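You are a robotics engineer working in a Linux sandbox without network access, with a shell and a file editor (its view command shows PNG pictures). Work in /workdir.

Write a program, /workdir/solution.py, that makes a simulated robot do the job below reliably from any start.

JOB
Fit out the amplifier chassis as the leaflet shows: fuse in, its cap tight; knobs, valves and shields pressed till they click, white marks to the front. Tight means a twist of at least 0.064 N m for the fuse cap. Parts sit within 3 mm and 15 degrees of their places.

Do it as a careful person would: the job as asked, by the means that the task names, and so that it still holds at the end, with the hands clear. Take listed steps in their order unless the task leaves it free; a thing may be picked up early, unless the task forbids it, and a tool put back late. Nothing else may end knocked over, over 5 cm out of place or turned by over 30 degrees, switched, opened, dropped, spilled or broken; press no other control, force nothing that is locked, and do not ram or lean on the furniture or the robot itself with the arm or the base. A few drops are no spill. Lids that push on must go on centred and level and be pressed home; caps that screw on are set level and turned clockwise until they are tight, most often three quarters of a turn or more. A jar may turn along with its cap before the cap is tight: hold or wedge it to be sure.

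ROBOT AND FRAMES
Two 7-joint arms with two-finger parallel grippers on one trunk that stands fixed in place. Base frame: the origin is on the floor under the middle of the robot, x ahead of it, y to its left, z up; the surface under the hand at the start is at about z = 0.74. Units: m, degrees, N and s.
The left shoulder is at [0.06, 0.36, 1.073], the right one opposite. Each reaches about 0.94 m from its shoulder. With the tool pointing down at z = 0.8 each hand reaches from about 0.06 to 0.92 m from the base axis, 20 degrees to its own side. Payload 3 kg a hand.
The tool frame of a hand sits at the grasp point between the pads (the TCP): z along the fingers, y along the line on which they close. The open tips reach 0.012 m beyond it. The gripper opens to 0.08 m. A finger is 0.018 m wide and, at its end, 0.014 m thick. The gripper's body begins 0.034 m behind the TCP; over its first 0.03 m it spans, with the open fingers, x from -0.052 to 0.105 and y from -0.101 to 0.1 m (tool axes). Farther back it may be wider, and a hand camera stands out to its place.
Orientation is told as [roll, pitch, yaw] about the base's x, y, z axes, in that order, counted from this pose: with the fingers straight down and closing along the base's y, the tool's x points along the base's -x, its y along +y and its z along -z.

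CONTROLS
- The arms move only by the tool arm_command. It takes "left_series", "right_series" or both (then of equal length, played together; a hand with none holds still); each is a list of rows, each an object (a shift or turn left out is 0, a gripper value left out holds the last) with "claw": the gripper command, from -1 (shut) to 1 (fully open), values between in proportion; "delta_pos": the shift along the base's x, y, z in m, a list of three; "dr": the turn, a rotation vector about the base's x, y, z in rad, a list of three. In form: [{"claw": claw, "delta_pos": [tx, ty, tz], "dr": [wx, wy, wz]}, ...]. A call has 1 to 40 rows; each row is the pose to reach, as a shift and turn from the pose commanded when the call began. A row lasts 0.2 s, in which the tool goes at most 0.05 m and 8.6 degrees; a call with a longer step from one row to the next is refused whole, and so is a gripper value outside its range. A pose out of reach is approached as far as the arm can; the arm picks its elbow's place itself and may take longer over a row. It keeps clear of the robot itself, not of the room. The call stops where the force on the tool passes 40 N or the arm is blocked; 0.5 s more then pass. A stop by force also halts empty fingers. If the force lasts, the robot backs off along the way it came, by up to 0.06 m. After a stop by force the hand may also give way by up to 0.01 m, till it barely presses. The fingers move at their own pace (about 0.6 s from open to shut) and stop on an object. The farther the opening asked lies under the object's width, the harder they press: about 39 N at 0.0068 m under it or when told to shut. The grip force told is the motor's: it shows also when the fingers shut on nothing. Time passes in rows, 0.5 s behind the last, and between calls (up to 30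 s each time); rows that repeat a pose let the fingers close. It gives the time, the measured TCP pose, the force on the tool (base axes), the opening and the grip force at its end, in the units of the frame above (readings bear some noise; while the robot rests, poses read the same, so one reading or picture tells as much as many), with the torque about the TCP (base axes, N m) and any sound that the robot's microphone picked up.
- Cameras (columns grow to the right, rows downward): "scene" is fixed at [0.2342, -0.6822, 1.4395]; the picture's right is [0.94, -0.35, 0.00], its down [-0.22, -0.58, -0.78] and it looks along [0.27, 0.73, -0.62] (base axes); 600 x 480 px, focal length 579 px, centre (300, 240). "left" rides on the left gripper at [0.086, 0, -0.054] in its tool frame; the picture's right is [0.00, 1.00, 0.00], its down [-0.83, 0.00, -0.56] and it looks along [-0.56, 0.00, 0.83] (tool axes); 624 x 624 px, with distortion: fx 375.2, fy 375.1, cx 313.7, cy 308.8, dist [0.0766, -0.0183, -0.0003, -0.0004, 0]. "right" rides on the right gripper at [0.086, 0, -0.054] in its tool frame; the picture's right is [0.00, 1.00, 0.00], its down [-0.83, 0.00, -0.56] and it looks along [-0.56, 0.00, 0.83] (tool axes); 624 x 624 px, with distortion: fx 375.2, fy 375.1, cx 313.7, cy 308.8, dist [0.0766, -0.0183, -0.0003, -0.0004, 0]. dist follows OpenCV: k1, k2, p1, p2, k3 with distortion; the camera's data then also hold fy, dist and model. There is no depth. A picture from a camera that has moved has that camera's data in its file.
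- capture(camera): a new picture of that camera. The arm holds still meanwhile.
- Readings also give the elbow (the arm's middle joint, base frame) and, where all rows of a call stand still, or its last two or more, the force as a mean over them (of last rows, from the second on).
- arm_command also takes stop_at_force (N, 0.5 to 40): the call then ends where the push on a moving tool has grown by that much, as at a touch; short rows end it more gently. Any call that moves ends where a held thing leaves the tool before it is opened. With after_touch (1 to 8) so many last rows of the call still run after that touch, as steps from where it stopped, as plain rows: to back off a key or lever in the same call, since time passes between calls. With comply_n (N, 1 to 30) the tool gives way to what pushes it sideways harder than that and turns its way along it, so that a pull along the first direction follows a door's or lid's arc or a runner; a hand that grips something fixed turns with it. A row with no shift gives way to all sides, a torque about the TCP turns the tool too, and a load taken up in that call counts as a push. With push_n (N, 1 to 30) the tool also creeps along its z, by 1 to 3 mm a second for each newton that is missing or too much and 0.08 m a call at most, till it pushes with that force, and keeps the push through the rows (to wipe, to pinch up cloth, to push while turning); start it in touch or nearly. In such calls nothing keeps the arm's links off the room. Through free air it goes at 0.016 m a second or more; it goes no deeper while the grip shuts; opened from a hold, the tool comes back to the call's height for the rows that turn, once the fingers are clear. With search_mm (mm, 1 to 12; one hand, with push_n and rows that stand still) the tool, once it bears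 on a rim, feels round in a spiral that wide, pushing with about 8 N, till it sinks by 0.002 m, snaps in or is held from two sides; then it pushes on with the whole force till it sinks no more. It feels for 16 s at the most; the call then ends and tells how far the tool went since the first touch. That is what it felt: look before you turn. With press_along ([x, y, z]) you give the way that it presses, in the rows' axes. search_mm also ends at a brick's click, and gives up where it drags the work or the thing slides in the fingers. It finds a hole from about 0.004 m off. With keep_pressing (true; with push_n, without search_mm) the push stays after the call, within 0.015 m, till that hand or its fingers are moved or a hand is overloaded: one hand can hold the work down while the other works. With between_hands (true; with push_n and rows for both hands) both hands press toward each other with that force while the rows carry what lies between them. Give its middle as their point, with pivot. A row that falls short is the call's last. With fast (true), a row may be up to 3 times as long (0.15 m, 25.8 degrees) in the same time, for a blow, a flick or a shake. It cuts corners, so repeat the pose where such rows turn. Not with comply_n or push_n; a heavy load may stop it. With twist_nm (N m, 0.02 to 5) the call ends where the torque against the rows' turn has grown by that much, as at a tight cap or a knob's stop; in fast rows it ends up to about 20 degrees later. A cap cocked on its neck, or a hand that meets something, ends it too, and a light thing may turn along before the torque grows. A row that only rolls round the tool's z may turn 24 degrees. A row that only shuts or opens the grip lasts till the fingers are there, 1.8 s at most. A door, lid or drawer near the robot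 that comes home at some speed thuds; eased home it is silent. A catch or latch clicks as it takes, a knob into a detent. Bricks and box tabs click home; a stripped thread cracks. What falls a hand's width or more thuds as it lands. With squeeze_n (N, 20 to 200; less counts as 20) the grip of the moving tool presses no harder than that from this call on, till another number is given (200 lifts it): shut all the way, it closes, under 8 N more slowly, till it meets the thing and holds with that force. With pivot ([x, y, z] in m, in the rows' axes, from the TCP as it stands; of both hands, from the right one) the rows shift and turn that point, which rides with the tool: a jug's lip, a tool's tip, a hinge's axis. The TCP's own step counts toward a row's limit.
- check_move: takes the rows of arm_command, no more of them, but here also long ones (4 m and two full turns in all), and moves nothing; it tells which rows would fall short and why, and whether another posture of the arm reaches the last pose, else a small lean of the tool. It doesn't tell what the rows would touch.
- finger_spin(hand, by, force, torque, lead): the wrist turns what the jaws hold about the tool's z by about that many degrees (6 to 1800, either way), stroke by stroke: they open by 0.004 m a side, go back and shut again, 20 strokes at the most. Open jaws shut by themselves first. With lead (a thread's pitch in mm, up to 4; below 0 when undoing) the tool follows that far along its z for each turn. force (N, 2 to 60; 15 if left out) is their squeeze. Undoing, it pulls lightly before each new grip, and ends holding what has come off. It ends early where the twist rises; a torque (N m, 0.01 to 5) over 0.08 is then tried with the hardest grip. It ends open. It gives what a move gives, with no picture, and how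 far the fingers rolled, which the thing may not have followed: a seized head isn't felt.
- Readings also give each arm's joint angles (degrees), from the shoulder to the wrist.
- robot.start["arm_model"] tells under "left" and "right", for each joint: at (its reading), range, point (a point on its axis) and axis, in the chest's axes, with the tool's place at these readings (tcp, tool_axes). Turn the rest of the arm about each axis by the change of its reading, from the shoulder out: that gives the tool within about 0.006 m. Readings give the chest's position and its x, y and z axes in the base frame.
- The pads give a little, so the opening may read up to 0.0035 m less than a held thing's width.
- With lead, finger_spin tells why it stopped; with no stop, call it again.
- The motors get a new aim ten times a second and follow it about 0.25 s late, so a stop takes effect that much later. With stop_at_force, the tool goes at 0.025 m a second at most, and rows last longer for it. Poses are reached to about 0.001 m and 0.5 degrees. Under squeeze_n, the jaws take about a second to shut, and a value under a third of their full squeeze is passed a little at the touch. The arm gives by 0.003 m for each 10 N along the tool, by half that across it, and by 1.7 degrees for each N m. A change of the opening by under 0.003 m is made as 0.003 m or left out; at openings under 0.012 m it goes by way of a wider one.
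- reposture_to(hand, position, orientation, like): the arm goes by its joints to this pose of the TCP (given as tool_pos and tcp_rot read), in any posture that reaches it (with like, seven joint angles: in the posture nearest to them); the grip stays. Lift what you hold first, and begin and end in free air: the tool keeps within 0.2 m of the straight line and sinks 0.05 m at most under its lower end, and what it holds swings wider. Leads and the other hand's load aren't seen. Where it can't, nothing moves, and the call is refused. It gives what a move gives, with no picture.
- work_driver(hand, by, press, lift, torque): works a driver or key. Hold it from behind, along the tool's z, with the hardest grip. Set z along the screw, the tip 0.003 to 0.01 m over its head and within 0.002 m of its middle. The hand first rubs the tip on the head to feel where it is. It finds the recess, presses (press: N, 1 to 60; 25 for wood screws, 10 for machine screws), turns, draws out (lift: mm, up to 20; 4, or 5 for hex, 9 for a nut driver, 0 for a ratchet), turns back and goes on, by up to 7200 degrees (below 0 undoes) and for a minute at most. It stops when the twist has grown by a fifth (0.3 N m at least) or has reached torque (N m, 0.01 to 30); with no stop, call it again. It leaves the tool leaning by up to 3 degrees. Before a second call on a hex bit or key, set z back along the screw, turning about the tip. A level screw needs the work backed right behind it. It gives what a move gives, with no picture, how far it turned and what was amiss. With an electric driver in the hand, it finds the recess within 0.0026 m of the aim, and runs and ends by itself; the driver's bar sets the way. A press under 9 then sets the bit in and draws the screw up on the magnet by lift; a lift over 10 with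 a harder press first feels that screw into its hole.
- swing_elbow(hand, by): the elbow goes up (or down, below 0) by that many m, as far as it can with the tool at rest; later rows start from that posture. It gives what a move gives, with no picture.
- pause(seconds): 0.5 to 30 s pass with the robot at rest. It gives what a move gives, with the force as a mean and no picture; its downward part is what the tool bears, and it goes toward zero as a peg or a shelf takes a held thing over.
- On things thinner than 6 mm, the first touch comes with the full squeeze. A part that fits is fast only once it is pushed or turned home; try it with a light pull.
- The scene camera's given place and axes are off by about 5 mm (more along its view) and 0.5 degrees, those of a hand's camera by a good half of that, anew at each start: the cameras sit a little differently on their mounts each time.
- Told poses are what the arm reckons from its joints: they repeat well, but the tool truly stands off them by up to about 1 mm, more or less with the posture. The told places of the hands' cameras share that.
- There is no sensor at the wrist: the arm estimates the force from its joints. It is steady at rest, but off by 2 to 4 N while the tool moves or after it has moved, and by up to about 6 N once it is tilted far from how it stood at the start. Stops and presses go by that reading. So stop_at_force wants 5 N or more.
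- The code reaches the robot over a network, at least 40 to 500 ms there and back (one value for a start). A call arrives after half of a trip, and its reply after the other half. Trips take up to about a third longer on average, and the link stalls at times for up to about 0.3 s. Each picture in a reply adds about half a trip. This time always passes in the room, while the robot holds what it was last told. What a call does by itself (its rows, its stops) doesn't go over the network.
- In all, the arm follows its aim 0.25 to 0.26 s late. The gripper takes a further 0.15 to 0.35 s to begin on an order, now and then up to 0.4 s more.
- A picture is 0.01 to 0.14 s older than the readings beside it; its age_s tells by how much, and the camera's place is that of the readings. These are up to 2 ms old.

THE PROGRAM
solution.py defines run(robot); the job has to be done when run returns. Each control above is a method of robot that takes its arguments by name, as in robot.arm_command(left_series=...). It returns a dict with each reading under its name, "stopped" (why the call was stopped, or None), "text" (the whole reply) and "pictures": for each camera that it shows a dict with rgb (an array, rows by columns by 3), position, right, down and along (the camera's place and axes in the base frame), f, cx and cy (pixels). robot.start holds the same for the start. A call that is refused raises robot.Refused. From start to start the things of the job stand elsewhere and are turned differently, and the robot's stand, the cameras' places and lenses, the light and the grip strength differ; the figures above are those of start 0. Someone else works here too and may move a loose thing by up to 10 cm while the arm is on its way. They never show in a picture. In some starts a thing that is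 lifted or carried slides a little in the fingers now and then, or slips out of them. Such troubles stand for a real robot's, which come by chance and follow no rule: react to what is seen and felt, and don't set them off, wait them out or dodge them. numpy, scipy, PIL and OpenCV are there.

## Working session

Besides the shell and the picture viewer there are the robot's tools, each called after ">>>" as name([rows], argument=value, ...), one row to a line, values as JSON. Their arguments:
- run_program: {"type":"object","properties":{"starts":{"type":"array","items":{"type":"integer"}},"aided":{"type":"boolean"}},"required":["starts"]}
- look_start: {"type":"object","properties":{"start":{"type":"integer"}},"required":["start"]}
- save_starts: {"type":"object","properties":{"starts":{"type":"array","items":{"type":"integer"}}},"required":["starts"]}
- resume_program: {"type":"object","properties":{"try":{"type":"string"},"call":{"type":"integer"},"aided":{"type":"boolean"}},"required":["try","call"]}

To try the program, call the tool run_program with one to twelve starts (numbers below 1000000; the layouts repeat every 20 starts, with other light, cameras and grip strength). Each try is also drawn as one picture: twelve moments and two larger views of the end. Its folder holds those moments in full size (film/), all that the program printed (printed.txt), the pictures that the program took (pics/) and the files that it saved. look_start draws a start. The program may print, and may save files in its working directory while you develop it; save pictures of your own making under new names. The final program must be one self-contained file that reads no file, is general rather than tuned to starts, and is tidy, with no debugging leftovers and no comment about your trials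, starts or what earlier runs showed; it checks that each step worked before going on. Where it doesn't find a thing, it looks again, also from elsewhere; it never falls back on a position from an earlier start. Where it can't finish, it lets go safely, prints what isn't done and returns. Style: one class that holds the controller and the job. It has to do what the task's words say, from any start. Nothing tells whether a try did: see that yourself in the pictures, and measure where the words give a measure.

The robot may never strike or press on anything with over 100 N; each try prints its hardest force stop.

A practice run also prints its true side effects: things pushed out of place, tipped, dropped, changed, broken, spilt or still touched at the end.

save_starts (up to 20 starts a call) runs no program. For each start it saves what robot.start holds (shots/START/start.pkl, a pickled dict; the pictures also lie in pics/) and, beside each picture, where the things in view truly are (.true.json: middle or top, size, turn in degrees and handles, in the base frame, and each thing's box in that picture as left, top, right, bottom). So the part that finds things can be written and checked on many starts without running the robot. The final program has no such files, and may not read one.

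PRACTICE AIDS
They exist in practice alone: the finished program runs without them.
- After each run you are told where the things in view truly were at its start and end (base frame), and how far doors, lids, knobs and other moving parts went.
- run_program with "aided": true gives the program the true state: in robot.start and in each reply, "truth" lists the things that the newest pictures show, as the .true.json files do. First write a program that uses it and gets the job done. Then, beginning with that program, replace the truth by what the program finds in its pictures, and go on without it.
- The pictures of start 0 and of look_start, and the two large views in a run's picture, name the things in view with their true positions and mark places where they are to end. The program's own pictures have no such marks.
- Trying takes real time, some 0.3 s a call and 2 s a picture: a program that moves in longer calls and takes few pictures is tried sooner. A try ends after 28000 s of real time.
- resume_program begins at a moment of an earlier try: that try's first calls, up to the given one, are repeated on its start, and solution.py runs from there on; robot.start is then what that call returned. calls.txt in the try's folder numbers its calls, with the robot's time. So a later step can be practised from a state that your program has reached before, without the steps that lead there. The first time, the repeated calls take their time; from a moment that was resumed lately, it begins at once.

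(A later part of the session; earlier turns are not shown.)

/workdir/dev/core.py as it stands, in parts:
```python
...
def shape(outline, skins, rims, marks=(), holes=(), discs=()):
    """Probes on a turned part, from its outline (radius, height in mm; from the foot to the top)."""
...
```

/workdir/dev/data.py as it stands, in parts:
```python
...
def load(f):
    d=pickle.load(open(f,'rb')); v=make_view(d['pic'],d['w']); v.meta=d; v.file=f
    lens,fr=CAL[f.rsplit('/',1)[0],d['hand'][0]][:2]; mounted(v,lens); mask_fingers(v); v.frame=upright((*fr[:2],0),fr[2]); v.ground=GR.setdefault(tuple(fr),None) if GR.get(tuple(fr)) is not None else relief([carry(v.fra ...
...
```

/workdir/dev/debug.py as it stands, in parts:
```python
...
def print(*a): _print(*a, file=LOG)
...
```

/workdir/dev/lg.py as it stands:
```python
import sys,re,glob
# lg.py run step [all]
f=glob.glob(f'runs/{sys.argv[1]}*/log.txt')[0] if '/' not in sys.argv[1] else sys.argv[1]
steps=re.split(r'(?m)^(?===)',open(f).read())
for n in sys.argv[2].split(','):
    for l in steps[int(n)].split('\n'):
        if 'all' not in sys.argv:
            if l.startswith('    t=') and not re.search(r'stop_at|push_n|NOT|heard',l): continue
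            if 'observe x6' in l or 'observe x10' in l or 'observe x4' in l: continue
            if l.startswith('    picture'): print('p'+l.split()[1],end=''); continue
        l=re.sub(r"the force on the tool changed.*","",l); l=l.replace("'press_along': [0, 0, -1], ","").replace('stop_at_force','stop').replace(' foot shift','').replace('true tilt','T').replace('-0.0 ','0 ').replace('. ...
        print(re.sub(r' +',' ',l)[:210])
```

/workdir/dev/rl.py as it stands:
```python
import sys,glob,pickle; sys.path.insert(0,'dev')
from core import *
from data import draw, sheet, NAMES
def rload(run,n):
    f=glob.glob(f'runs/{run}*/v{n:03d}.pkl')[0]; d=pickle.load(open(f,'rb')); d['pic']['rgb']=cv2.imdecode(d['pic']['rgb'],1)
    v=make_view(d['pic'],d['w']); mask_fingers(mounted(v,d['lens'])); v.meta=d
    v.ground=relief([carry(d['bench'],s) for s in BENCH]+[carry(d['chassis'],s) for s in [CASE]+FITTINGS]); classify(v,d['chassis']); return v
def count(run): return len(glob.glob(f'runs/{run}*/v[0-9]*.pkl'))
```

```bash
cd /workdir && ls shots/3/pics; python - <<'E'
import json
d=json.load(open('shots/3/pics/000_right.true.json'))
print(type(d)); 
T=d if isinstance(d,list) else d.get('things',d)
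for t in T: print(t)
E
```

```text
000_left.json
000_left.png
000_left.true.json
000_right.json
000_right.png
000_right.true.json
000_scene.json
000_scene.png
000_scene.true.json
<class 'dict'>
{'name': 'black pointer knob', 'centre': [0.45, 0.21, 0.757], 'size': [0.022, 0.021, 0.017], 'yaw': -90.0, 'tilt': 0, 'foot_top_z': [0.749, 0.766]}
{'name': 'black pointer knob', 'centre': [0.45, 0.04, 0.757], 'size': [0.022, 0.021, 0.017], 'yaw': -55.0, 'tilt': 0, 'foot_top_z': [0.749, 0.766]}
{'name': 'black pointer knob', 'centre': [0.44, 0.136, 0.757], 'size': [0.022, 0.021, 0.017], 'yaw': -156.0, 'tilt': 0, 'foot_top_z': [0.749, 0.766]}
{'name': 'red pointer knob', 'centre': [0.45, 0.096, 0.757], 'size': [0.022, 0.021, 0.017], 'yaw': -80.0, 'tilt': 0, 'foot_top_z': [0.749, 0.766]}
{'name': 'small valve', 'centre': [0.46, 0.345, 0.779], 'size': [0.021, 0.021, 0.054], 'yaw': -90.0, 'tilt': 0, 'foot_top_z': [0.752, 0.806]}
{'name': 'valve shield', 'centre': [0.46, 0.42, 0.779], 'size': [0.029, 0.029, 0.061], 'yaw': -90.0, 'tilt': 0, 'foot_top_z': [0.749, 0.81]}
{'name': 'small valve', 'centre': [0.52, 0.345, 0.779], 'size': [0.021, 0.021, 0.054], 'yaw': -120.0, 'tilt': 0, 'foot_top_z': [0.752, 0.806]}
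{'name': 'valve shield', 'centre': [0.52, 0.42, 0.779], 'size': [0.029, 0.029, 0.061], 'yaw': -90.0, 'tilt': 0, 'foot_top_z': [0.749, 0.81]}
{'name': 'small valve', 'centre': [0.58, 0.345, 0.779], 'size': [0.021, 0.021, 0.054], 'yaw': -75.0, 'tilt': 0, 'foot_top_z': [0.752, 0.806]}
{'name': 'valve shield', 'centre': [0.58, 0.42, 0.779], 'size': [0.029, 0.029, 0.061], 'yaw': -90.0, 'tilt': 0, 'foot_top_z': [0.749, 0.81]}
{'name': 'power valve', 'centre': [0.605, -0.108, 0.8], 'size': [0.033, 0.031, 0.099], 'yaw': -70.0, 'tilt': 0, 'foot_top_z': [0.751, 0.85], 'box': [297, 173, 338, 243]}
{'name': 'power valve', 'centre': [0.535, -0.108, 0.8], 'size': [0.033, 0.031, 0.099], 'yaw': -90.0, 'tilt': 0, 'foot_top_z': [0.751, 0.85], 'box': [293, 76, 341, 142]}
{'name': 'rectifier valve', 'centre': [0.465, -0.108, 0.792], 'size': [0.033, 0.031, 0.083], 'yaw': -125.0, 'tilt': 0, 'foot_top_z': [0.751, 0.834], 'box': [294, -8, 339, 12]}
{'name': 'fuse cap', 'centre': [0.485, -0.256, 0.75], 'size': [0.021, 0.021, 0.024], 'yaw': 180.0, 'tilt': 90, 'foot_top_z': [0.737, 0.763], 'box': [87, -4, 137, 36]}
{'name': 'amplifier chassis', 'centre': [0.59, 0.12, 0.806], 'size': [0.32, 0.16, 0.114], 'yaw': -90.0, 'tilt': 0, 'foot_top_z': [0.749, 0.863], 'box': [383, 52, 635, 300]}
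{'name': 'brown parts board', 'centre': [0.55, 0.12, 0.752], 'size': [0.7, 0.29, 0.025], 'yaw': -90.0, 'tilt': 0, 'foot_top_z': [0.74, 0.765], 'box': [145, -15, 638, 271]}
```

>>> run_program(starts=[218,219,222,223,224,227], aided=true)

```text
start 218: the program ran to its end; ended at 596 s after 378 calls; force stops 0; side effects: none; picture: runs/031_start218/film.png
truly, at the start (base frame, m): black pointer knob middle [0.468, 0.104, 0.757], turned 159.0 degrees; black pointer knob middle [0.469, -0.065, 0.757], turned -44.0 degrees; black pointer knob middle [0.468, 0.054, 0.757], turned 166.0 degrees; red pointer knob middle [0.45, -0.004, 0.757], turned -80.0 degrees; small valve middle [0.46, 0.245, 0.779], turned -90.0 degrees; valve shield middle [0.46, 0.32, 0.779], turned -90.0 degrees; small valve middle [0.52, 0.245, 0.779], turned -120.0 degrees; valve shield middle [0.52, 0.32, 0.779], turned -90.0 degrees; small valve middle [0.58, 0.245, 0.779], turned -75.0 degrees; valve shield middle [0.58, 0.32, 0.779], turned -90.0 degrees; power valve middle [0.605, -0.208, 0.8], turned -70.0 degrees; power valve middle [0.535, -0.208, 0.8], turned -90.0 degrees; rectifier valve middle [0.465, -0.208, 0.792], turned -125.0 degrees; fuse cap middle [0.622, -0.299, 0.761], turned 92.0 degrees; amplifier chassis middle [0.59, 0.02, 0.806], turned -90.0 degrees; brown parts board middle [0.55, 0.02, 0.752], turned -90.0 degrees
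truly, at the end (base frame, m): black pointer knob middle [0.535, 0.075, 0.813], turned -91.0 degrees; black pointer knob middle [0.535, 0.02, 0.813], turned -90.0 degrees; black pointer knob middle [0.535, 0.13, 0.813], turned -86.0 degrees; red pointer knob middle [0.535, -0.035, 0.813], turned -89.0 degrees; small valve middle [0.584, 0.02, 0.83], turned -89.0 degrees; valve shield middle [0.584, 0.02, 0.832], turned -90.0 degrees; small valve middle [0.584, 0.075, 0.83], turned -88.0 degrees; valve shield middle [0.584, 0.075, 0.832], turned -120.0 degrees; small valve middle [0.584, 0.13, 0.83], turned -91.0 degrees; valve shield middle [0.584, 0.13, 0.832], turned -50.0 degrees; power valve middle [0.638, 0.023, 0.853], turned -86.0 degrees; power valve middle [0.638, 0.078, 0.853], turned -88.0 degrees; rectifier valve middle [0.638, -0.032, 0.845], turned -87.0 degrees; fuse cap middle [0.584, -0.055, 0.825], turned 111.0 degrees; amplifier chassis middle [0.59, 0.02, 0.806], turned -90.0 degrees; brown parts board middle [0.55, 0.02, 0.752], turned -90.0 degrees
t=34 stock 15+0; t=74 slid black knob [-0.9  0.   0. ] lean 0 spin 7; t=108 slid black knob [-0.  0.  0.] lean 0 spin 25; t=143 slid black knob [0. 0. 0.] lean -0 spin 5; t=393 slid small valve [-0.1  0.   2.1] lean -0 spin 0
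bl bl bl re fu fu .40 .10 0.06 .31 .32 sm sm sm sh shs sh re po po | fitted 15 sim 596s real 801s

start 219: the program ran to its end; ended at 709 s after 366 calls; force stops 0; side effects: none; picture: runs/031_start219/film.png
truly, at the start (base frame, m): long fuse middle [0.515, -0.185, 0.765], turned -90.0 degrees; black pointer knob middle [0.5, 0.21, 0.757], turned -90.0 degrees; black pointer knob middle [0.5, 0.04, 0.757], turned -55.0 degrees; black pointer knob middle [0.5, 0.153, 0.757], turned -120.0 degrees; red pointer knob middle [0.5, 0.096, 0.757], turned -80.0 degrees; small valve middle [0.51, 0.345, 0.779], turned -90.0 degrees; valve shield middle [0.51, 0.42, 0.779], turned -90.0 degrees; small valve middle [0.57, 0.345, 0.779], turned -120.0 degrees; valve shield middle [0.57, 0.42, 0.779], turned -90.0 degrees; small valve middle [0.63, 0.345, 0.779], turned -75.0 degrees; valve shield middle [0.63, 0.42, 0.779], turned -90.0 degrees; power valve middle [0.655, -0.108, 0.8], turned -70.0 degrees; power valve middle [0.585, -0.108, 0.8], turned -90.0 degrees; rectifier valve middle [0.515, -0.108, 0.792], turned -125.0 degrees; fuse cap middle [0.46, 0.09, 0.761], turned 47.0 degrees; amplifier chassis middle [0.64, 0.12, 0.806], turned -90.0 degrees
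truly, at the end (base frame, m): black pointer knob middle [0.585, 0.23, 0.813], turned -91.0 degrees; black pointer knob middle [0.585, 0.12, 0.813], turned -90.0 degrees; black pointer knob middle [0.585, 0.175, 0.813], turned -90.0 degrees; red pointer knob middle [0.585, 0.065, 0.813], turned -90.0 degrees; small valve middle [0.634, 0.12, 0.83], turned -91.0 degrees; valve shield middle [0.634, 0.12, 0.832], turned -90.0 degrees; small valve middle [0.634, 0.175, 0.83], turned -91.0 degrees; valve shield middle [0.634, 0.175, 0.832], turned -119.0 degrees; small valve middle [0.634, 0.23, 0.83], turned -91.0 degrees; valve shield middle [0.634, 0.23, 0.832], turned -62.0 degrees; power valve middle [0.688, 0.123, 0.853], turned -88.0 degrees; power valve middle [0.688, 0.178, 0.853], turned -91.0 degrees; rectifier valve middle [0.688, 0.068, 0.845], turned -89.0 degrees; fuse cap middle [0.634, 0.045, 0.825], turned 47.0 degrees; amplifier chassis middle [0.64, 0.12, 0.806], turned -90.0 degrees; brown parts board middle [0.6, 0.12, 0.752], turned -90.0 degrees
t=42 stock 15+0
bl bls bls re fu fu .07 .34 .34 .00 .15 sm sm sm sh sh shs re po po | fitted 15 sim 708s real 825s

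start 222: the program ran to its end; ended at 902 s after 442 calls; force stops 0; side effects: none; picture: runs/031_start222/film.png
truly, at the start (base frame, m): long fuse middle [0.565, -0.385, 0.765], turned -90.0 degrees; black pointer knob middle [0.548, -0.002, 0.757], turned 138.0 degrees; black pointer knob middle [0.55, -0.16, 0.757], turned -55.0 degrees; black pointer knob middle [0.55, -0.047, 0.757], turned -120.0 degrees; red pointer knob middle [0.55, -0.104, 0.757], turned -80.0 degrees; small valve middle [0.56, 0.145, 0.779], turned -90.0 degrees; valve shield middle [0.559, 0.202, 0.764], turned 69.0 degrees; small valve middle [0.62, 0.145, 0.779], turned -120.0 degrees; valve shield middle [0.62, 0.22, 0.779], turned -90.0 degrees; small valve middle [0.68, 0.145, 0.779], turned -75.0 degrees; valve shield middle [0.68, 0.22, 0.779], turned -90.0 degrees; power valve middle [0.705, -0.308, 0.8], turned -70.0 degrees; power valve middle [0.635, -0.308, 0.8], turned -90.0 degrees; rectifier valve middle [0.565, -0.308, 0.792], turned -125.0 degrees; fuse cap middle [0.565, -0.208, 0.761], turned 123.0 degrees; amplifier chassis middle [0.69, -0.08, 0.806], turned -90.0 degrees
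truly, at the end (base frame, m): black pointer knob middle [0.636, 0.03, 0.813], turned -90.0 degrees; black pointer knob middle [0.636, -0.025, 0.813], turned -90.0 degrees; black pointer knob middle [0.635, -0.08, 0.813], turned -89.0 degrees; red pointer knob middle [0.635, -0.135, 0.813], turned -89.0 degrees; valve shield middle [0.685, 0.03, 0.832], turned -45.0 degrees; small valve middle [0.685, -0.025, 0.83], turned -96.0 degrees; valve shield middle [0.684, -0.08, 0.832], turned -91.0 degrees; small valve middle [0.685, 0.03, 0.83], turned -91.0 degrees; valve shield middle [0.685, -0.025, 0.832], turned -120.0 degrees; power valve middle [0.738, -0.077, 0.853], turned -90.0 degrees; power valve middle [0.739, -0.022, 0.853], turned -90.0 degrees; rectifier valve middle [0.738, -0.132, 0.845], turned -85.0 degrees; fuse cap middle [0.684, -0.155, 0.825], turned 144.0 degrees; amplifier chassis middle [0.69, -0.08, 0.806], turned -90.0 degrees; brown parts board middle [0.65, -0.08, 0.752], turned -90.0 degrees
t=43 stock 15+0; t=175 stock 13+2; t=217 black knob (-0.055, 0.0) ok after 2 plans; t=778 shield (-0.006, 0.11) ok after 5 plans
bl bl bls re fu fus .07 .11 .16 .14 sm U sms sm sh sh shs re pos po | fitted 15 sim 902s real 1115s

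start 223: the program ran to its end; ended at 630 s after 398 calls; force stops 0; side effects: none; picture: runs/031_start223/film.png
truly, at the start (base frame, m): black pointer knob middle [0.45, 0.21, 0.757], turned -90.0 degrees; black pointer knob middle [0.45, 0.04, 0.757], turned -55.0 degrees; black pointer knob middle [0.44, 0.136, 0.757], turned -156.0 degrees; red pointer knob middle [0.45, 0.096, 0.757], turned -80.0 degrees; small valve middle [0.46, 0.345, 0.779], turned -90.0 degrees; valve shield middle [0.46, 0.42, 0.779], turned -90.0 degrees; small valve middle [0.52, 0.345, 0.779], turned -120.0 degrees; valve shield middle [0.52, 0.42, 0.779], turned -90.0 degrees; small valve middle [0.58, 0.345, 0.779], turned -75.0 degrees; valve shield middle [0.58, 0.42, 0.779], turned -90.0 degrees; power valve middle [0.605, -0.108, 0.8], turned -70.0 degrees; power valve middle [0.535, -0.108, 0.8], turned -90.0 degrees; rectifier valve middle [0.465, -0.108, 0.792], turned -125.0 degrees; fuse cap middle [0.485, -0.256, 0.75], turned 180.0 degrees; amplifier chassis middle [0.59, 0.12, 0.806], turned -90.0 degrees; brown parts board middle [0.55, 0.12, 0.752], turned -90.0 degrees
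truly, at the end (base frame, m): black pointer knob middle [0.535, 0.175, 0.813], turned -90.0 degrees; black pointer knob middle [0.535, 0.12, 0.813], turned -90.0 degrees; black pointer knob middle [0.535, 0.23, 0.813], turned -89.0 degrees; red pointer knob middle [0.535, 0.065, 0.813], turned -90.0 degrees; small valve middle [0.584, 0.12, 0.83], turned -90.0 degrees; valve shield middle [0.584, 0.12, 0.832], turned -90.0 degrees; small valve middle [0.584, 0.175, 0.83], turned -91.0 degrees; valve shield middle [0.584, 0.175, 0.832], turned -60.0 degrees; small valve middle [0.584, 0.23, 0.83], turned -91.0 degrees; valve shield middle [0.584, 0.23, 0.832], turned -60.0 degrees; power valve middle [0.638, 0.123, 0.853], turned -90.0 degrees; power valve middle [0.638, 0.178, 0.853], turned -90.0 degrees; rectifier valve middle [0.638, 0.068, 0.845], turned -94.0 degrees; fuse cap middle [0.584, 0.045, 0.825], turned -161.0 degrees; amplifier chassis middle [0.59, 0.12, 0.806], turned -90.0 degrees; brown parts board middle [0.55, 0.12, 0.752], turned -90.0 degrees
t=35 stock 15+0; t=345 fuse cap (-0.006, -0.075) ok after 2 plans; t=383 not seated small valve; t=408 small valve (-0.006, 0.0) ok after 2 plans
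bl bl bl res fu U fu .28 .19 .12 sms sm sm sm sh sh shs re po po | fitted 15 sim 630s real 853s

start 224: the program ran to its end; ended at 625 s after 375 calls; force stops 0; side effects: none; picture: runs/031_start224/film.png
truly, at the start (base frame, m): long fuse middle [0.515, -0.385, 0.765], turned -90.0 degrees; black pointer knob middle [0.5, 0.01, 0.757], turned -90.0 degrees; black pointer knob middle [0.5, -0.16, 0.757], turned -55.0 degrees; black pointer knob middle [0.5, -0.047, 0.757], turned -120.0 degrees; red pointer knob middle [0.5, -0.104, 0.757], turned -80.0 degrees; small valve middle [0.51, 0.145, 0.779], turned -90.0 degrees; valve shield middle [0.51, 0.22, 0.779], turned -90.0 degrees; small valve middle [0.57, 0.145, 0.779], turned -120.0 degrees; valve shield middle [0.57, 0.22, 0.779], turned -90.0 degrees; small valve middle [0.63, 0.145, 0.779], turned -75.0 degrees; valve shield middle [0.63, 0.22, 0.779], turned -90.0 degrees; power valve middle [0.655, -0.308, 0.8], turned -70.0 degrees; power valve middle [0.585, -0.308, 0.8], turned -90.0 degrees; rectifier valve middle [0.515, -0.308, 0.792], turned -125.0 degrees; fuse cap middle [0.497, -0.229, 0.761], turned 34.0 degrees; amplifier chassis middle [0.64, -0.08, 0.806], turned -90.0 degrees
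truly, at the end (base frame, m): black pointer knob middle [0.585, -0.08, 0.813], turned -90.0 degrees; black pointer knob middle [0.585, 0.03, 0.813], turned -90.0 degrees; black pointer knob middle [0.585, -0.025, 0.813], turned -90.0 degrees; red pointer knob middle [0.585, -0.135, 0.813], turned -90.0 degrees; small valve middle [0.634, -0.08, 0.83], turned -89.0 degrees; valve shield middle [0.634, -0.08, 0.832], turned -72.0 degrees; small valve middle [0.634, -0.025, 0.83], turned -89.0 degrees; valve shield middle [0.634, -0.025, 0.832], turned -120.0 degrees; small valve middle [0.634, 0.03, 0.83], turned -89.0 degrees; valve shield middle [0.634, 0.03, 0.832], turned -60.0 degrees; power valve middle [0.688, -0.077, 0.853], turned -90.0 degrees; power valve middle [0.688, -0.022, 0.853], turned -89.0 degrees; rectifier valve middle [0.688, -0.132, 0.845], turned -90.0 degrees; fuse cap middle [0.634, -0.155, 0.825], turned 66.0 degrees; amplifier chassis middle [0.64, -0.08, 0.806], turned -90.0 degrees; brown parts board middle [0.6, -0.08, 0.752], turned -90.0 degrees
t=36 stock 15+0; t=572 slid power valve [ 0.4 -0.   0. ] lean 0 spin 12
bl bls bls res fu fu .42 0.05 .12 .33 sm sm sm sh shs sh re po po | fitted 15 sim 625s real 824s

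start 227: the program ran to its end; ended at 622 s after 395 calls; force stops 0; side effects: none; picture: runs/031_start227/film.png
truly, at the start (base frame, m): long fuse middle [0.515, -0.335, 0.765], turned -90.0 degrees; black pointer knob middle [0.5, 0.06, 0.757], turned -90.0 degrees; black pointer knob middle [0.5, -0.11, 0.757], turned -55.0 degrees; black pointer knob middle [0.5, 0.003, 0.757], turned -120.0 degrees; red pointer knob middle [0.5, -0.054, 0.757], turned -80.0 degrees; small valve middle [0.51, 0.195, 0.779], turned -90.0 degrees; valve shield middle [0.51, 0.27, 0.779], turned -90.0 degrees; small valve middle [0.57, 0.195, 0.779], turned -120.0 degrees; valve shield middle [0.57, 0.27, 0.779], turned -90.0 degrees; small valve middle [0.63, 0.195, 0.779], turned -75.0 degrees; valve shield middle [0.63, 0.27, 0.779], turned -90.0 degrees; power valve middle [0.655, -0.258, 0.8], turned -70.0 degrees; power valve middle [0.585, -0.258, 0.8], turned -90.0 degrees; rectifier valve middle [0.515, -0.258, 0.792], turned -125.0 degrees; fuse cap middle [0.494, -0.41, 0.75], turned -13.0 degrees; amplifier chassis middle [0.64, -0.03, 0.806], turned -90.0 degrees
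truly, at the end (base frame, m): black pointer knob middle [0.585, -0.03, 0.813], turned -89.0 degrees; black pointer knob middle [0.585, 0.08, 0.813], turned -90.0 degrees; black pointer knob middle [0.585, 0.025, 0.813], turned -89.0 degrees; red pointer knob middle [0.585, -0.085, 0.813], turned -90.0 degrees; small valve middle [0.634, -0.031, 0.83], turned -88.0 degrees; valve shield middle [0.634, -0.031, 0.832], turned -90.0 degrees; small valve middle [0.634, 0.024, 0.83], turned -90.0 degrees; valve shield middle [0.634, 0.024, 0.832], turned -121.0 degrees; small valve middle [0.634, 0.079, 0.83], turned -87.0 degrees; valve shield middle [0.634, 0.079, 0.832], turned -60.0 degrees; power valve middle [0.688, -0.028, 0.853], turned -91.0 degrees; power valve middle [0.688, 0.027, 0.853], turned -91.0 degrees; rectifier valve middle [0.688, -0.083, 0.845], turned -87.0 degrees; fuse cap middle [0.634, -0.106, 0.825], turned 17.0 degrees; amplifier chassis middle [0.64, -0.031, 0.806], turned -90.0 degrees; brown parts board middle [0.6, -0.03, 0.752], turned -90.0 degrees
t=35 stock 15+0; t=341 fuse cap (-0.006, -0.075) ok after 2 plans; t=558 rectifier (0.048, -0.052) ok after 2 plans
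bls bl bl re fu U fu .09 .21 .21 .50 sm sm sm shs shs shs re pos po | fitted 15 sim 622s real 768s
```

```bash
cd /workdir && python - <<'E'
import json,glob
for s in range(20):
    seen={}
    for c in ('left','right','scene'):
        d=json.load(open(f'shots/{s}/pics/000_{c}.true.json'))
        for t in d['things']:
            if t['name']=='valve shield': seen[tuple(t['centre'])]=(t['yaw'],t['tilt'])
    print(s,list(seen.values()))
print([k for k in d])
E
cat dev/cr.py; grep -n "== shield" -A14 runs/031_start224/log.txt | grep -E "picture|plan|==" | cut -c1-160 | head -20
```

```text
0 [(11.0, 90), (-90.0, 0), (-90.0, 0)]
1 [(-90.0, 0), (37.0, 90), (-90.0, 0)]
2 [(69.0, 90), (-90.0, 0), (-90.0, 0)]
3 [(-90.0, 0), (-90.0, 0), (-90.0, 0)]
4 [(-90.0, 0), (-90.0, 0), (-90.0, 0)]
5 [(-90.0, 0), (-90.0, 0), (-90.0, 0)]
6 [(-90.0, 0), (-90.0, 0), (27.0, 90)]
7 [(-90.0, 0), (-90.0, 0), (-90.0, 0)]
8 [(-26.0, 90), (-90.0, 0), (-90.0, 0)]
9 [(37.0, 90), (-90.0, 0), (-90.0, 0)]
10 [(-90.0, 0), (-90.0, 0), (-90.0, 0)]
11 [(27.0, 90), (-90.0, 0), (-90.0, 0)]
12 [(-90.0, 0), (-90.0, 0), (-90.0, 0)]
13 [(-90.0, 0), (-90.0, 0), (-90.0, 0)]
14 [(-125.0, 90), (-90.0, 0), (-90.0, 0)]
15 [(-90.0, 0), (-90.0, 0), (-90.0, 0)]
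16 [(-40.0, 90), (-90.0, 0), (-90.0, 0)]
17 [(-90.0, 0), (113.0, 90), (-90.0, 0)]
18 [(-90.0, 0), (-90.0, 0), (-90.0, 0)]
19 [(-90.0, 0), (-90.0, 0), (-90.0, 0)]
['time_s', 'things']
from rl import *
# cr.py RUN n,n x,y,z(base) [half px] : crops round a point
run=sys.argv[1]; P=np.array(eval(sys.argv[3])); h=int(sys.argv[4]) if len(sys.argv)>4 else 45; ims=[]
for n in map(int,sys.argv[2].split(',')):
    v=rload(run,n); c=project(v,P[None])[0]
    if (np.abs(c-312)>330).any(): continue
    s=130/h; M=np.array([[s,0,-(c[0]-h)*s],[0,s,-(c[1]-h)*s]],np.float32)
    im=cv2.warpAffine((v.rgb/255.)**0.8*255,M,(260,260),flags=cv2.INTER_CUBIC).clip(0,255).astype(np.uint8)[::-1,::-1,::-1].copy(); cv2.putText(im,str(n),(5,20),0,0.7,(0,255,255),2); ims.append(im)
sheet(ims,min(len(ims),4),'/tmp/v.png')
384:== shield (-0.006, 0.0)
385-  plan 5.3s shield rel [-130.6  300.3  779.5] tilt 0.0 mark 0 | err [-0.  -0.2  0.5] true tilt 0 mark -180 left cost 1.3 standing final True [510.0 219.8 80
387-    picture 56 offset [ 0.19 -0.67 -0.52]
390-    picture 57 offset [ 0.33 -1.17 -1.01]
395-    picture 58 offset [ 0.05 -0.56 -0.58]
398-    picture 59 offset [ 0.18 -0.26 -0.41]
409:== shield (-0.006, 0.055)
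410-  plan 5.5s shield rel [-70.5 299.9 779.5] tilt 0.0 mark 0 | err [ 0.  -0.3  0.5] true tilt 0 mark -180 left cost 1.3 standing final True [570.0 219.7 803.0
412-    picture 60 offset [ 0.17 -0.65 -0.65]
415-    picture 61 offset [ 0.15 -0.53 -0.89]
420-    picture 62 offset [ 0.16 -0.37 -0.67]
423-    picture 63 offset [ 0.6  -1.1  -0.37]
436:== shield (-0.006, 0.11)
437-  plan 4.1s shield rel [-10.2 300.1 779.5] tilt 0.0 mark -0 | err [ 0.1 -0.4  0.5] true tilt 0 mark -180 left cost 1.3 standing final True [630.1 219.6 803.
439-    picture 64 offset [ 0.02 -1.22 -0.72]
442-    picture 65 offset [-0.05 -0.62 -0.84]
447-    picture 66 offset [ 0.29 -0.61 -0.67]
450-    picture 67 offset [-0.05 -0.82 -0.43]
```

View /workdir/runs/031_start222/film.png

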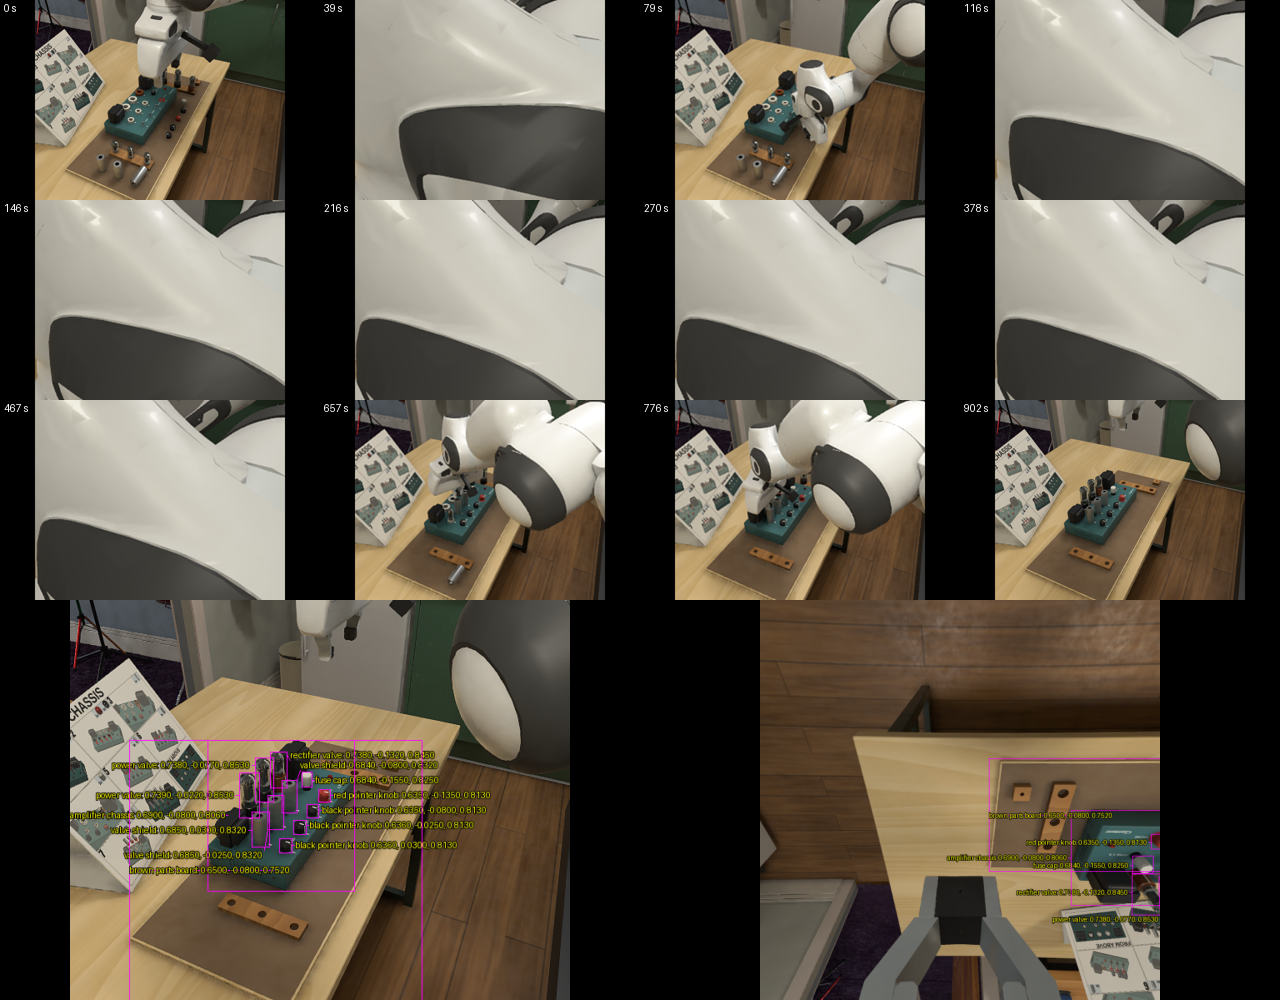

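```bash
cd /workdir && python dev/cr.py 031_start224 56,57,60,61,63,64,65,67 0.57,0.22,0.78 90 && cp /tmp/v.png /tmp/v1.png && python dev/cr.py 031_start224 63,66,67,68,70,71,72,73 0.634,-0.06,0.835 110; python - <<'E'
import cv2, numpy as np
a=cv2.imread('/tmp/v1.png'); b=cv2.imread('/tmp/v.png'); w=max(a.shape[1],b.shape[1])
pad=lambda x: np.pad(x,((0,0),(0,w-x.shape[1]),(0,0)))
cv2.imwrite('/tmp/v.png',np.vstack([pad(a),pad(b)]))
E
```

```text
(no output)
```

View /tmp/v.png

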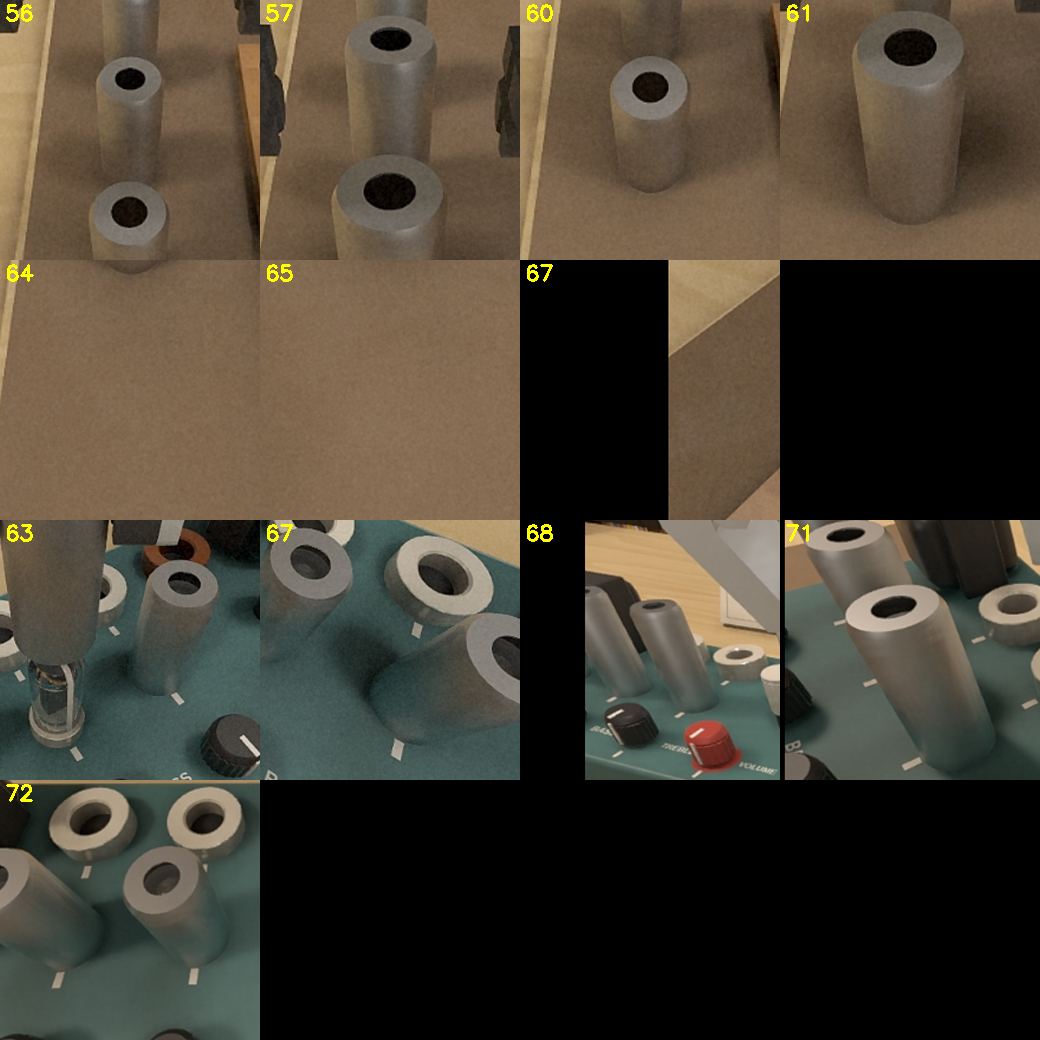

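```bash
cd /workdir && python dev/lg.py 031_start222 12 | head -70; echo; python dev/lg.py 031_start223 7 | head -50
```

```text
== shield (-0.006, 0.11)
 plan 5.1s shield rel [-123. 280.6 763.8] tilt 91.1 mark 89 | err [-1.2 -0.4 -0.2] T 90 mark -93 left cost 9.1 standing final False [568.2 224.1 767.2 | 0 50 89.0] -> [525.8 -81.1 802.9 | 0 -41.1 0.0]
p75 observe x1 q 0.61 shield rel [-123.4 279.9 765.2] tilt 100.9 mark 87 | err [-1.7 -1.1 1.2] T 90 mark -93
p76 observe x1 q 0.56 shield rel [-122.2 280.7 764.9] tilt 98.5 mark 84 | err [-0.4 -0.3 0.9] T 90 mark -93
 observe x2 q 0.59 shield rel [-122.9 280.2 765.5] tilt 100.6 mark 85 | err [-1.1 -0.7 1.5] T 90 mark -93
 plan 4.8s shield rel [-122.9 280.2 765.5] tilt 100.6 mark 85 | err [-1.1 -0.7 1.5] T 90 mark -93 left cost 10.4 standing final False [569.9 223.3 767.2 | 0 50 85.2] -> [523.7 -81.1 801.9 | 0 -50.6 0.0]
p77 observe x1 q 0.65 shield rel [-124.1 276. 766.4] tilt 114.1 mark 88 | err [-2.4 -5. 2.4] T 90 mark -93
p78 observe x1 q 0.61 shield rel [-123.1 276.9 766.1] tilt 114.7 mark 86 | err [-1.4 -4.1 2.1] T 90 mark -93
 observe x2 q 0.61 shield rel [-123.2 276.5 765.9] tilt 113.7 mark 86 | err [-1.5 -4.5 1.9] T 90 mark -93
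 plan 8.7s shield rel [-123.2 276.5 765.9] tilt 113.7 mark 86 | err [-1.5 -4.5 1.9] T 90 mark -93 left cost 2.1 lying final False [568.1 204.1 765.4 | 0 -10 -94.5] -> [522.4 -81.1 765.8 | 0 13.7 0.0]
p79 observe x1 q 0.53 shield rel [-118.7 280.6 762.3] tilt 86.8 mark -92 | err [ 3. -0.3 -1.7] T 90 mark -93
p80 observe x1 q 0.55 shield rel [-120.5 281.5 762.5] tilt 90.4 mark 87 | err [ 1.3 0.6 -1.5] T 90 mark -93
 observe x2 q 0.56 shield rel [-120.5 281.4 762.4] tilt 90.6 mark 87 | err [ 1.3 0.4 -1.6] T 90 mark -93
 unreachable left [571.5 224.9 767.4 | 0 45 87.1] [524.4 -81.1 802.9 | 0 -45.6 0.0]
 unreachable left [571.5 224.9 767.4 | 0 45 87.1] [571.5 224.9 767.4 | 0 45 87.1]
 unreachable left [571.5 224.9 766.9 | 0 55 87.1] [524.9 -81.1 803 | 0 -35.6 0.0]
 unreachable left [571.5 224.9 766.9 | 0 55 87.1] [571.5 224.9 766.9 | 0 55 87.1]
 unreachable left [571.5 224.9 767.4 | 0 35 87.1] [524.4 -81.1 802.9 | 0 -55.6 0.0]
 unreachable left [571.5 224.9 767.4 | 0 35 87.1] [571.5 224.9 767.4 | 0 35 87.1]
 plan 27.9s shield rel [-120.5 281.4 762.4] tilt 90.6 mark 87 | err [ 1.3 0.4 -1.6] T 90 mark -93 left cost 9.7 standing final False [571.5 224.9 767.4 | 0 -35 -92.9] -> [527 -5.6 802.9 | 0 55.6 -120.0]
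p81 observe x1 q 0.60 shield rel [-120.7 281. 762. ] tilt 90.4 mark 87 | err [ 1. 0.1 -2. ] T 90 mark -93
p82 observe x1 q 0.56 shield rel [-121. 281.5 762.3] tilt 90.2 mark 87 | err [ 0.7 0.5 -1.7] T 90 mark -93
 observe x2 q 0.59 shield rel [-120.9 281.5 762.3] tilt 90.3 mark 87 | err [ 0.9 0.5 -1.7] T 90 mark -93
 t=715 l n5 [570.3 225.6 767.6 | 0 -35 -92.7] err [-0.6 0.2 -1 | -0.1 -0.1 -0.1] F [1.3, -1.0, 5.3] Tz -0.04 w 0.0426 {'stop': 10} 
p83 took lens 0.05 lean 54.6 shield rel [-121.4 281.6 762.5] tilt 89.6 mark 87 | err [ 0.4 0.6 -1.5] T 90 mark -93
p84 track q 1.54 [-0.04 0. -0.05] lean 54.6->54.6 spin 0 shield rel [-161.8 77.7 798.8] tilt 1 mark 58 | err [ 1.4 1.6 -0.2] T 1 mark -168
 t=726.9 l n8 [526.3 -4.6 801.4 | 0 54.6 -120.0] err [-1.3 -0.7 2.2 | -0.4 -0.2 -0.1] F [0.0, -1.9, -1.2] Tz 0.19 w 0.0279 {'stop': 5} ["stopped in row 8 (left hand): 
 plan 4.8s shield rel [-163.4 77.7 779.5] tilt 0 mark 59 | err [0.8 0.7 0.5] T 0 mark -168 left cost 1.2 standing final True [527.8 -2.3 803 | 0 0 0.0] -> [685.1 30.3 856 | 0 0 30.0]
p85 observe x1 q 0.57 shield rel [-163.1 77.7 779.5] tilt 0 mark 59 | err [1.1 0.6 0.5] T 0 mark -168
p86 observe x1 q 0.49 shield rel [-162.9 77.5 779.5] tilt 0 mark 60 | err [1.3 0.5 0.5] T 0 mark -168
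 observe x2 q 0.54 shield rel [-163. 77.6 779.5] tilt 0 mark 61 | err [1.2 0.5 0.5] T 0 mark -168
 t=743.9 l n5 [527 -2 804.6 | 0 0 0.0] err [0.2 0.8 -0.7 | 0.2 -0.1 0.0] F [-0.3, -1.3, 2.3] Tz 0.1 w 0.0429 {'stop': 10} 
p87 took lens 0.02 lean -0.2 shield rel [-164.6 78.3 780.5] tilt 0.4 mark 62 | err [-0.4 0.3 0.5] T 1 mark -167
p88 track q 1.01 [-0.14 0. 0. ] lean -0.2->-0.2 spin 0 shield rel [ -5.9 111.2 900.3] tilt 0.5 mark 92 | err [-0.8 -1.5 1.3] T 1 mark -137
 ticks 6 shift [0.02 0.06] yaw 0.20 
 t=758.1 l n36 [685.5 32.2 856.4 | 0 -0.2 30.0] err [0.1 0.3 8.8 | 0.3 -0.1 0.3] F [0.8, -2.6, 1.9] Tz 0.08 w 0.0279 {'stop': 6} ["stopped in row 34 (left hand): 
 t=760 l n5 [685.6 32.5 865.2 | 0.3 -0.3 30.3] err [0.2 -0.1 0 | -0.2 0 0.0] F [0.0, -2.8, 9.1] Tz 0.03 w 0.0279 {'push_n': 8} 
 t=765 l n3 [685.8 32.4 865.2 | 0.1 -0.3 30.3] err [0.4 -0.6 -7.2 | 0.3 -0.1 -0.1] F [-2.5, -0.7, 2.6] Tz 0.04 w 0.0279 {'push_n': 10, 'search_mm': 5} ['the left tool went since the first touch: [0.0005, -0.000
 entered True foot 803.6
 t=776.2 l n22 [684.1 31.4 854.6 | 0 0 0.0] err [1.3 -0.3 19.7 | 0 -0.1 0.0] F [1.2, -0.9, 5.5] Tz -0.02 w 0 {'stop': 28} ['heard: snap', "stopped in row 19 (left hand): 


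== small valve (-0.006, 0.0)
 plan 1.2s small valve rel [-129.3 224.4 778.7] tilt 0 mark -179 | err [-0.7 -1.4 -0.3] T 0 mark -180 left cost 0 standing final True [459.3 343.6 797 | 0 0 0.0] -> [583 119.5 849 | 0 0 -1.2]
p45 observe x1 q 1.03 small valve rel [-129.2 225. 778.7] tilt 0 mark -179 | err [-0.7 -0.8 -0.3] T 0 mark -180
p46 observe x1 q 1.11 small valve rel [-129.8 225.7 778.7] tilt 0 mark -179 | err [-1.3 -0.1 -0.3] T 0 mark -180
 observe x2 q 1.06 small valve rel [-129.6 225.5 778.7] tilt 0 mark -179 | err [-1.1 -0.3 -0.3] T 0 mark -180
 t=351.8 l n5 [459.7 344.6 798 | 0 0 0.0] err [0.5 -0.4 -0.1 | -0.1 0.2 -0.1] F [0.2, 0.2, -0.7] Tz 0.06 w 0.034 {'stop': 10} 
p47 took lens -0.01 lean 0.2 small valve rel [-130.3 224.9 779.4] tilt 0.4 mark -179 | err [-1.7 0.1 0.4] T 0 mark -180
p48 track q 1.09 [-0.09 -0. -0. ] lean 0.2->0.2 spin 0.6 small valve rel [ -5.5 -0.3 850.4] tilt 0.6 mark 180 | err [-1.5 0.1 0.4] T 0 mark 179
 ticks 7 shift [ 0.51 -0.15] yaw -0.01 
 t=359.4 l n11 [585.1 119.6 849.1 | 0 0.2 -0.4] err [0.4 -0.3 5.2 | 0 0.4 0.2] F [-1.6, 0.4, 0.9] Tz 0.05 w 0.0198 {'stop': 6} ["stopped in row 10 (left hand): 
 t=360.9 l n5 [585.5 119.3 854.3 | 0 0.6 -0.2] err [-0.1 0 -0.1 | 0.1 0 0.0] F [-4.9, 2.1, 9.6] Tz 0.07 w 0.0198 {'push_n': 8} 
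 t=377.7 l n3 [585.4 119.3 854.2 | 0.1 0.6 -0.2] err [-4.7 -0.8 -5.9 | 0.2 -1.4 -1.2] F [7.9, 5.5, 4.0] Tz 0.05 w 0.02 {'push_n': 10, 'search_mm': 5} ['the left tool went since the first touch: [-0.0046, -0.000
 entered True foot 803.2
 t=382.1 l n3 [581.1 117.9 890 | 0.1 -0.2 -1.4] err [-3.9 -3.8 -2.6 | -0.2 0.4 -0.5] F [0.0, 2.0, -1.3] Tz 0.05 w 0.0278 NOT
p49 ticks 7 shift [0.27 0.26] yaw 0.05 
 seated False q 1.12 dz -0.4 small valve rel [ -6. -0. 830.3] tilt 0 mark -169 | err [-1.2 -0.4 -0.7] T 0 mark -170
 plan 1.5s small valve rel [ -6. -0. 830.3] tilt 0 mark -169 | err [-1.2 -0.4 -0.7] T 0 mark -170 left cost 0.1 standing final True [583.8 119.6 848.6 | 0 0 0.0] -> [583.8 119.6 849 | 0 0 -10.8]
p50 observe x1 q 1.08 small valve rel [ -5.8 -0.1 830.3] tilt 0 mark -169 | err [-1. -0.5 -0.7] T 0 mark -170
p51 observe x1 q 1.15 small valve rel [ -5.9 -0.1 830.3] tilt 0 mark -169 | err [-1.1 -0.5 -0.7] T 0 mark -170
 observe x2 q 1.13 small valve rel [ -5.9 0. 830.3] tilt 0 mark -169 | err [-1.1 -0.4 -0.7] T 0 mark -170
 t=389 l n5 [584.3 119.9 849.3 | 0 0 0.0] err [0.2 -0.1 0.1 | -0.2 0.1 0.4] F [-1.2, 0.6, 0.7] Tz 0.14 w 0.0338 {'stop': 10} 
p52 took lens -0.02 lean 0.1 small valve rel [ -6. -0.1 830.7] tilt 0.5 mark -169 | err [-0.2 -0.6 -0.3] T 0 mark -170
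p53 track q 1.10 [-0.02 0. -0. ] lean 0.1->0.1 spin 0 small valve rel [ -6.7 0.3 850.4] tilt 0.4 mark -179 | err [-0.9 -0.1 -0.6] T 0 mark -180
 ticks 6 shift [-0.64 -0.24] yaw 0.02 
 t=395.2 l n11 [584 119.5 849.4 | 0 0.1 -10.9] err [0.5 0.3 3.7 | -0.1 0.1 0.5] F [-0.6, -1.7, -0.6] Tz -0.05 w 0.0198 {'stop': 6} ["stopped in row 11 (left hand): 
 t=396.8 l n5 [584.5 119.8 853.1 | -0.1 0.2 -10.4] err [0.2 -0.4 -3.7 | 0.1 0 0.0] F [-3.4, 0.1, 7.1] Tz 0.03 w 0.0198 {'push_n': 8} NOT
 entered True foot 804.0
 t=399.6 l n3 [584.7 119.4 889.5 | -0.1 0.2 -10.4] err [-0.3 0.1 -3.7 | 0 0 0.0] F [-0.7, -0.4, 0.9] Tz 0.23 w 0.0278 NOT
p54 ticks 7 shift [ 0.3 -0.07] yaw 0.00 
 seated True q 1.14 dz -0.2 small valve rel [ -6. -0. 830.5] tilt 0 mark -179 | err [-1.5 -0.7 -0.5] T 0 mark -180
 t=406.9 l n22 [584.1 119.4 849 | 0 0 -10.0] err [0.7 -0.4 20.6 | -0.1 0.2 -0.4] F [-0.2, -0.4, 0.0] Tz 0.13 w 0 {'stop': 28} ['heard: snap', "stopped in row 16 (left hand): 
```

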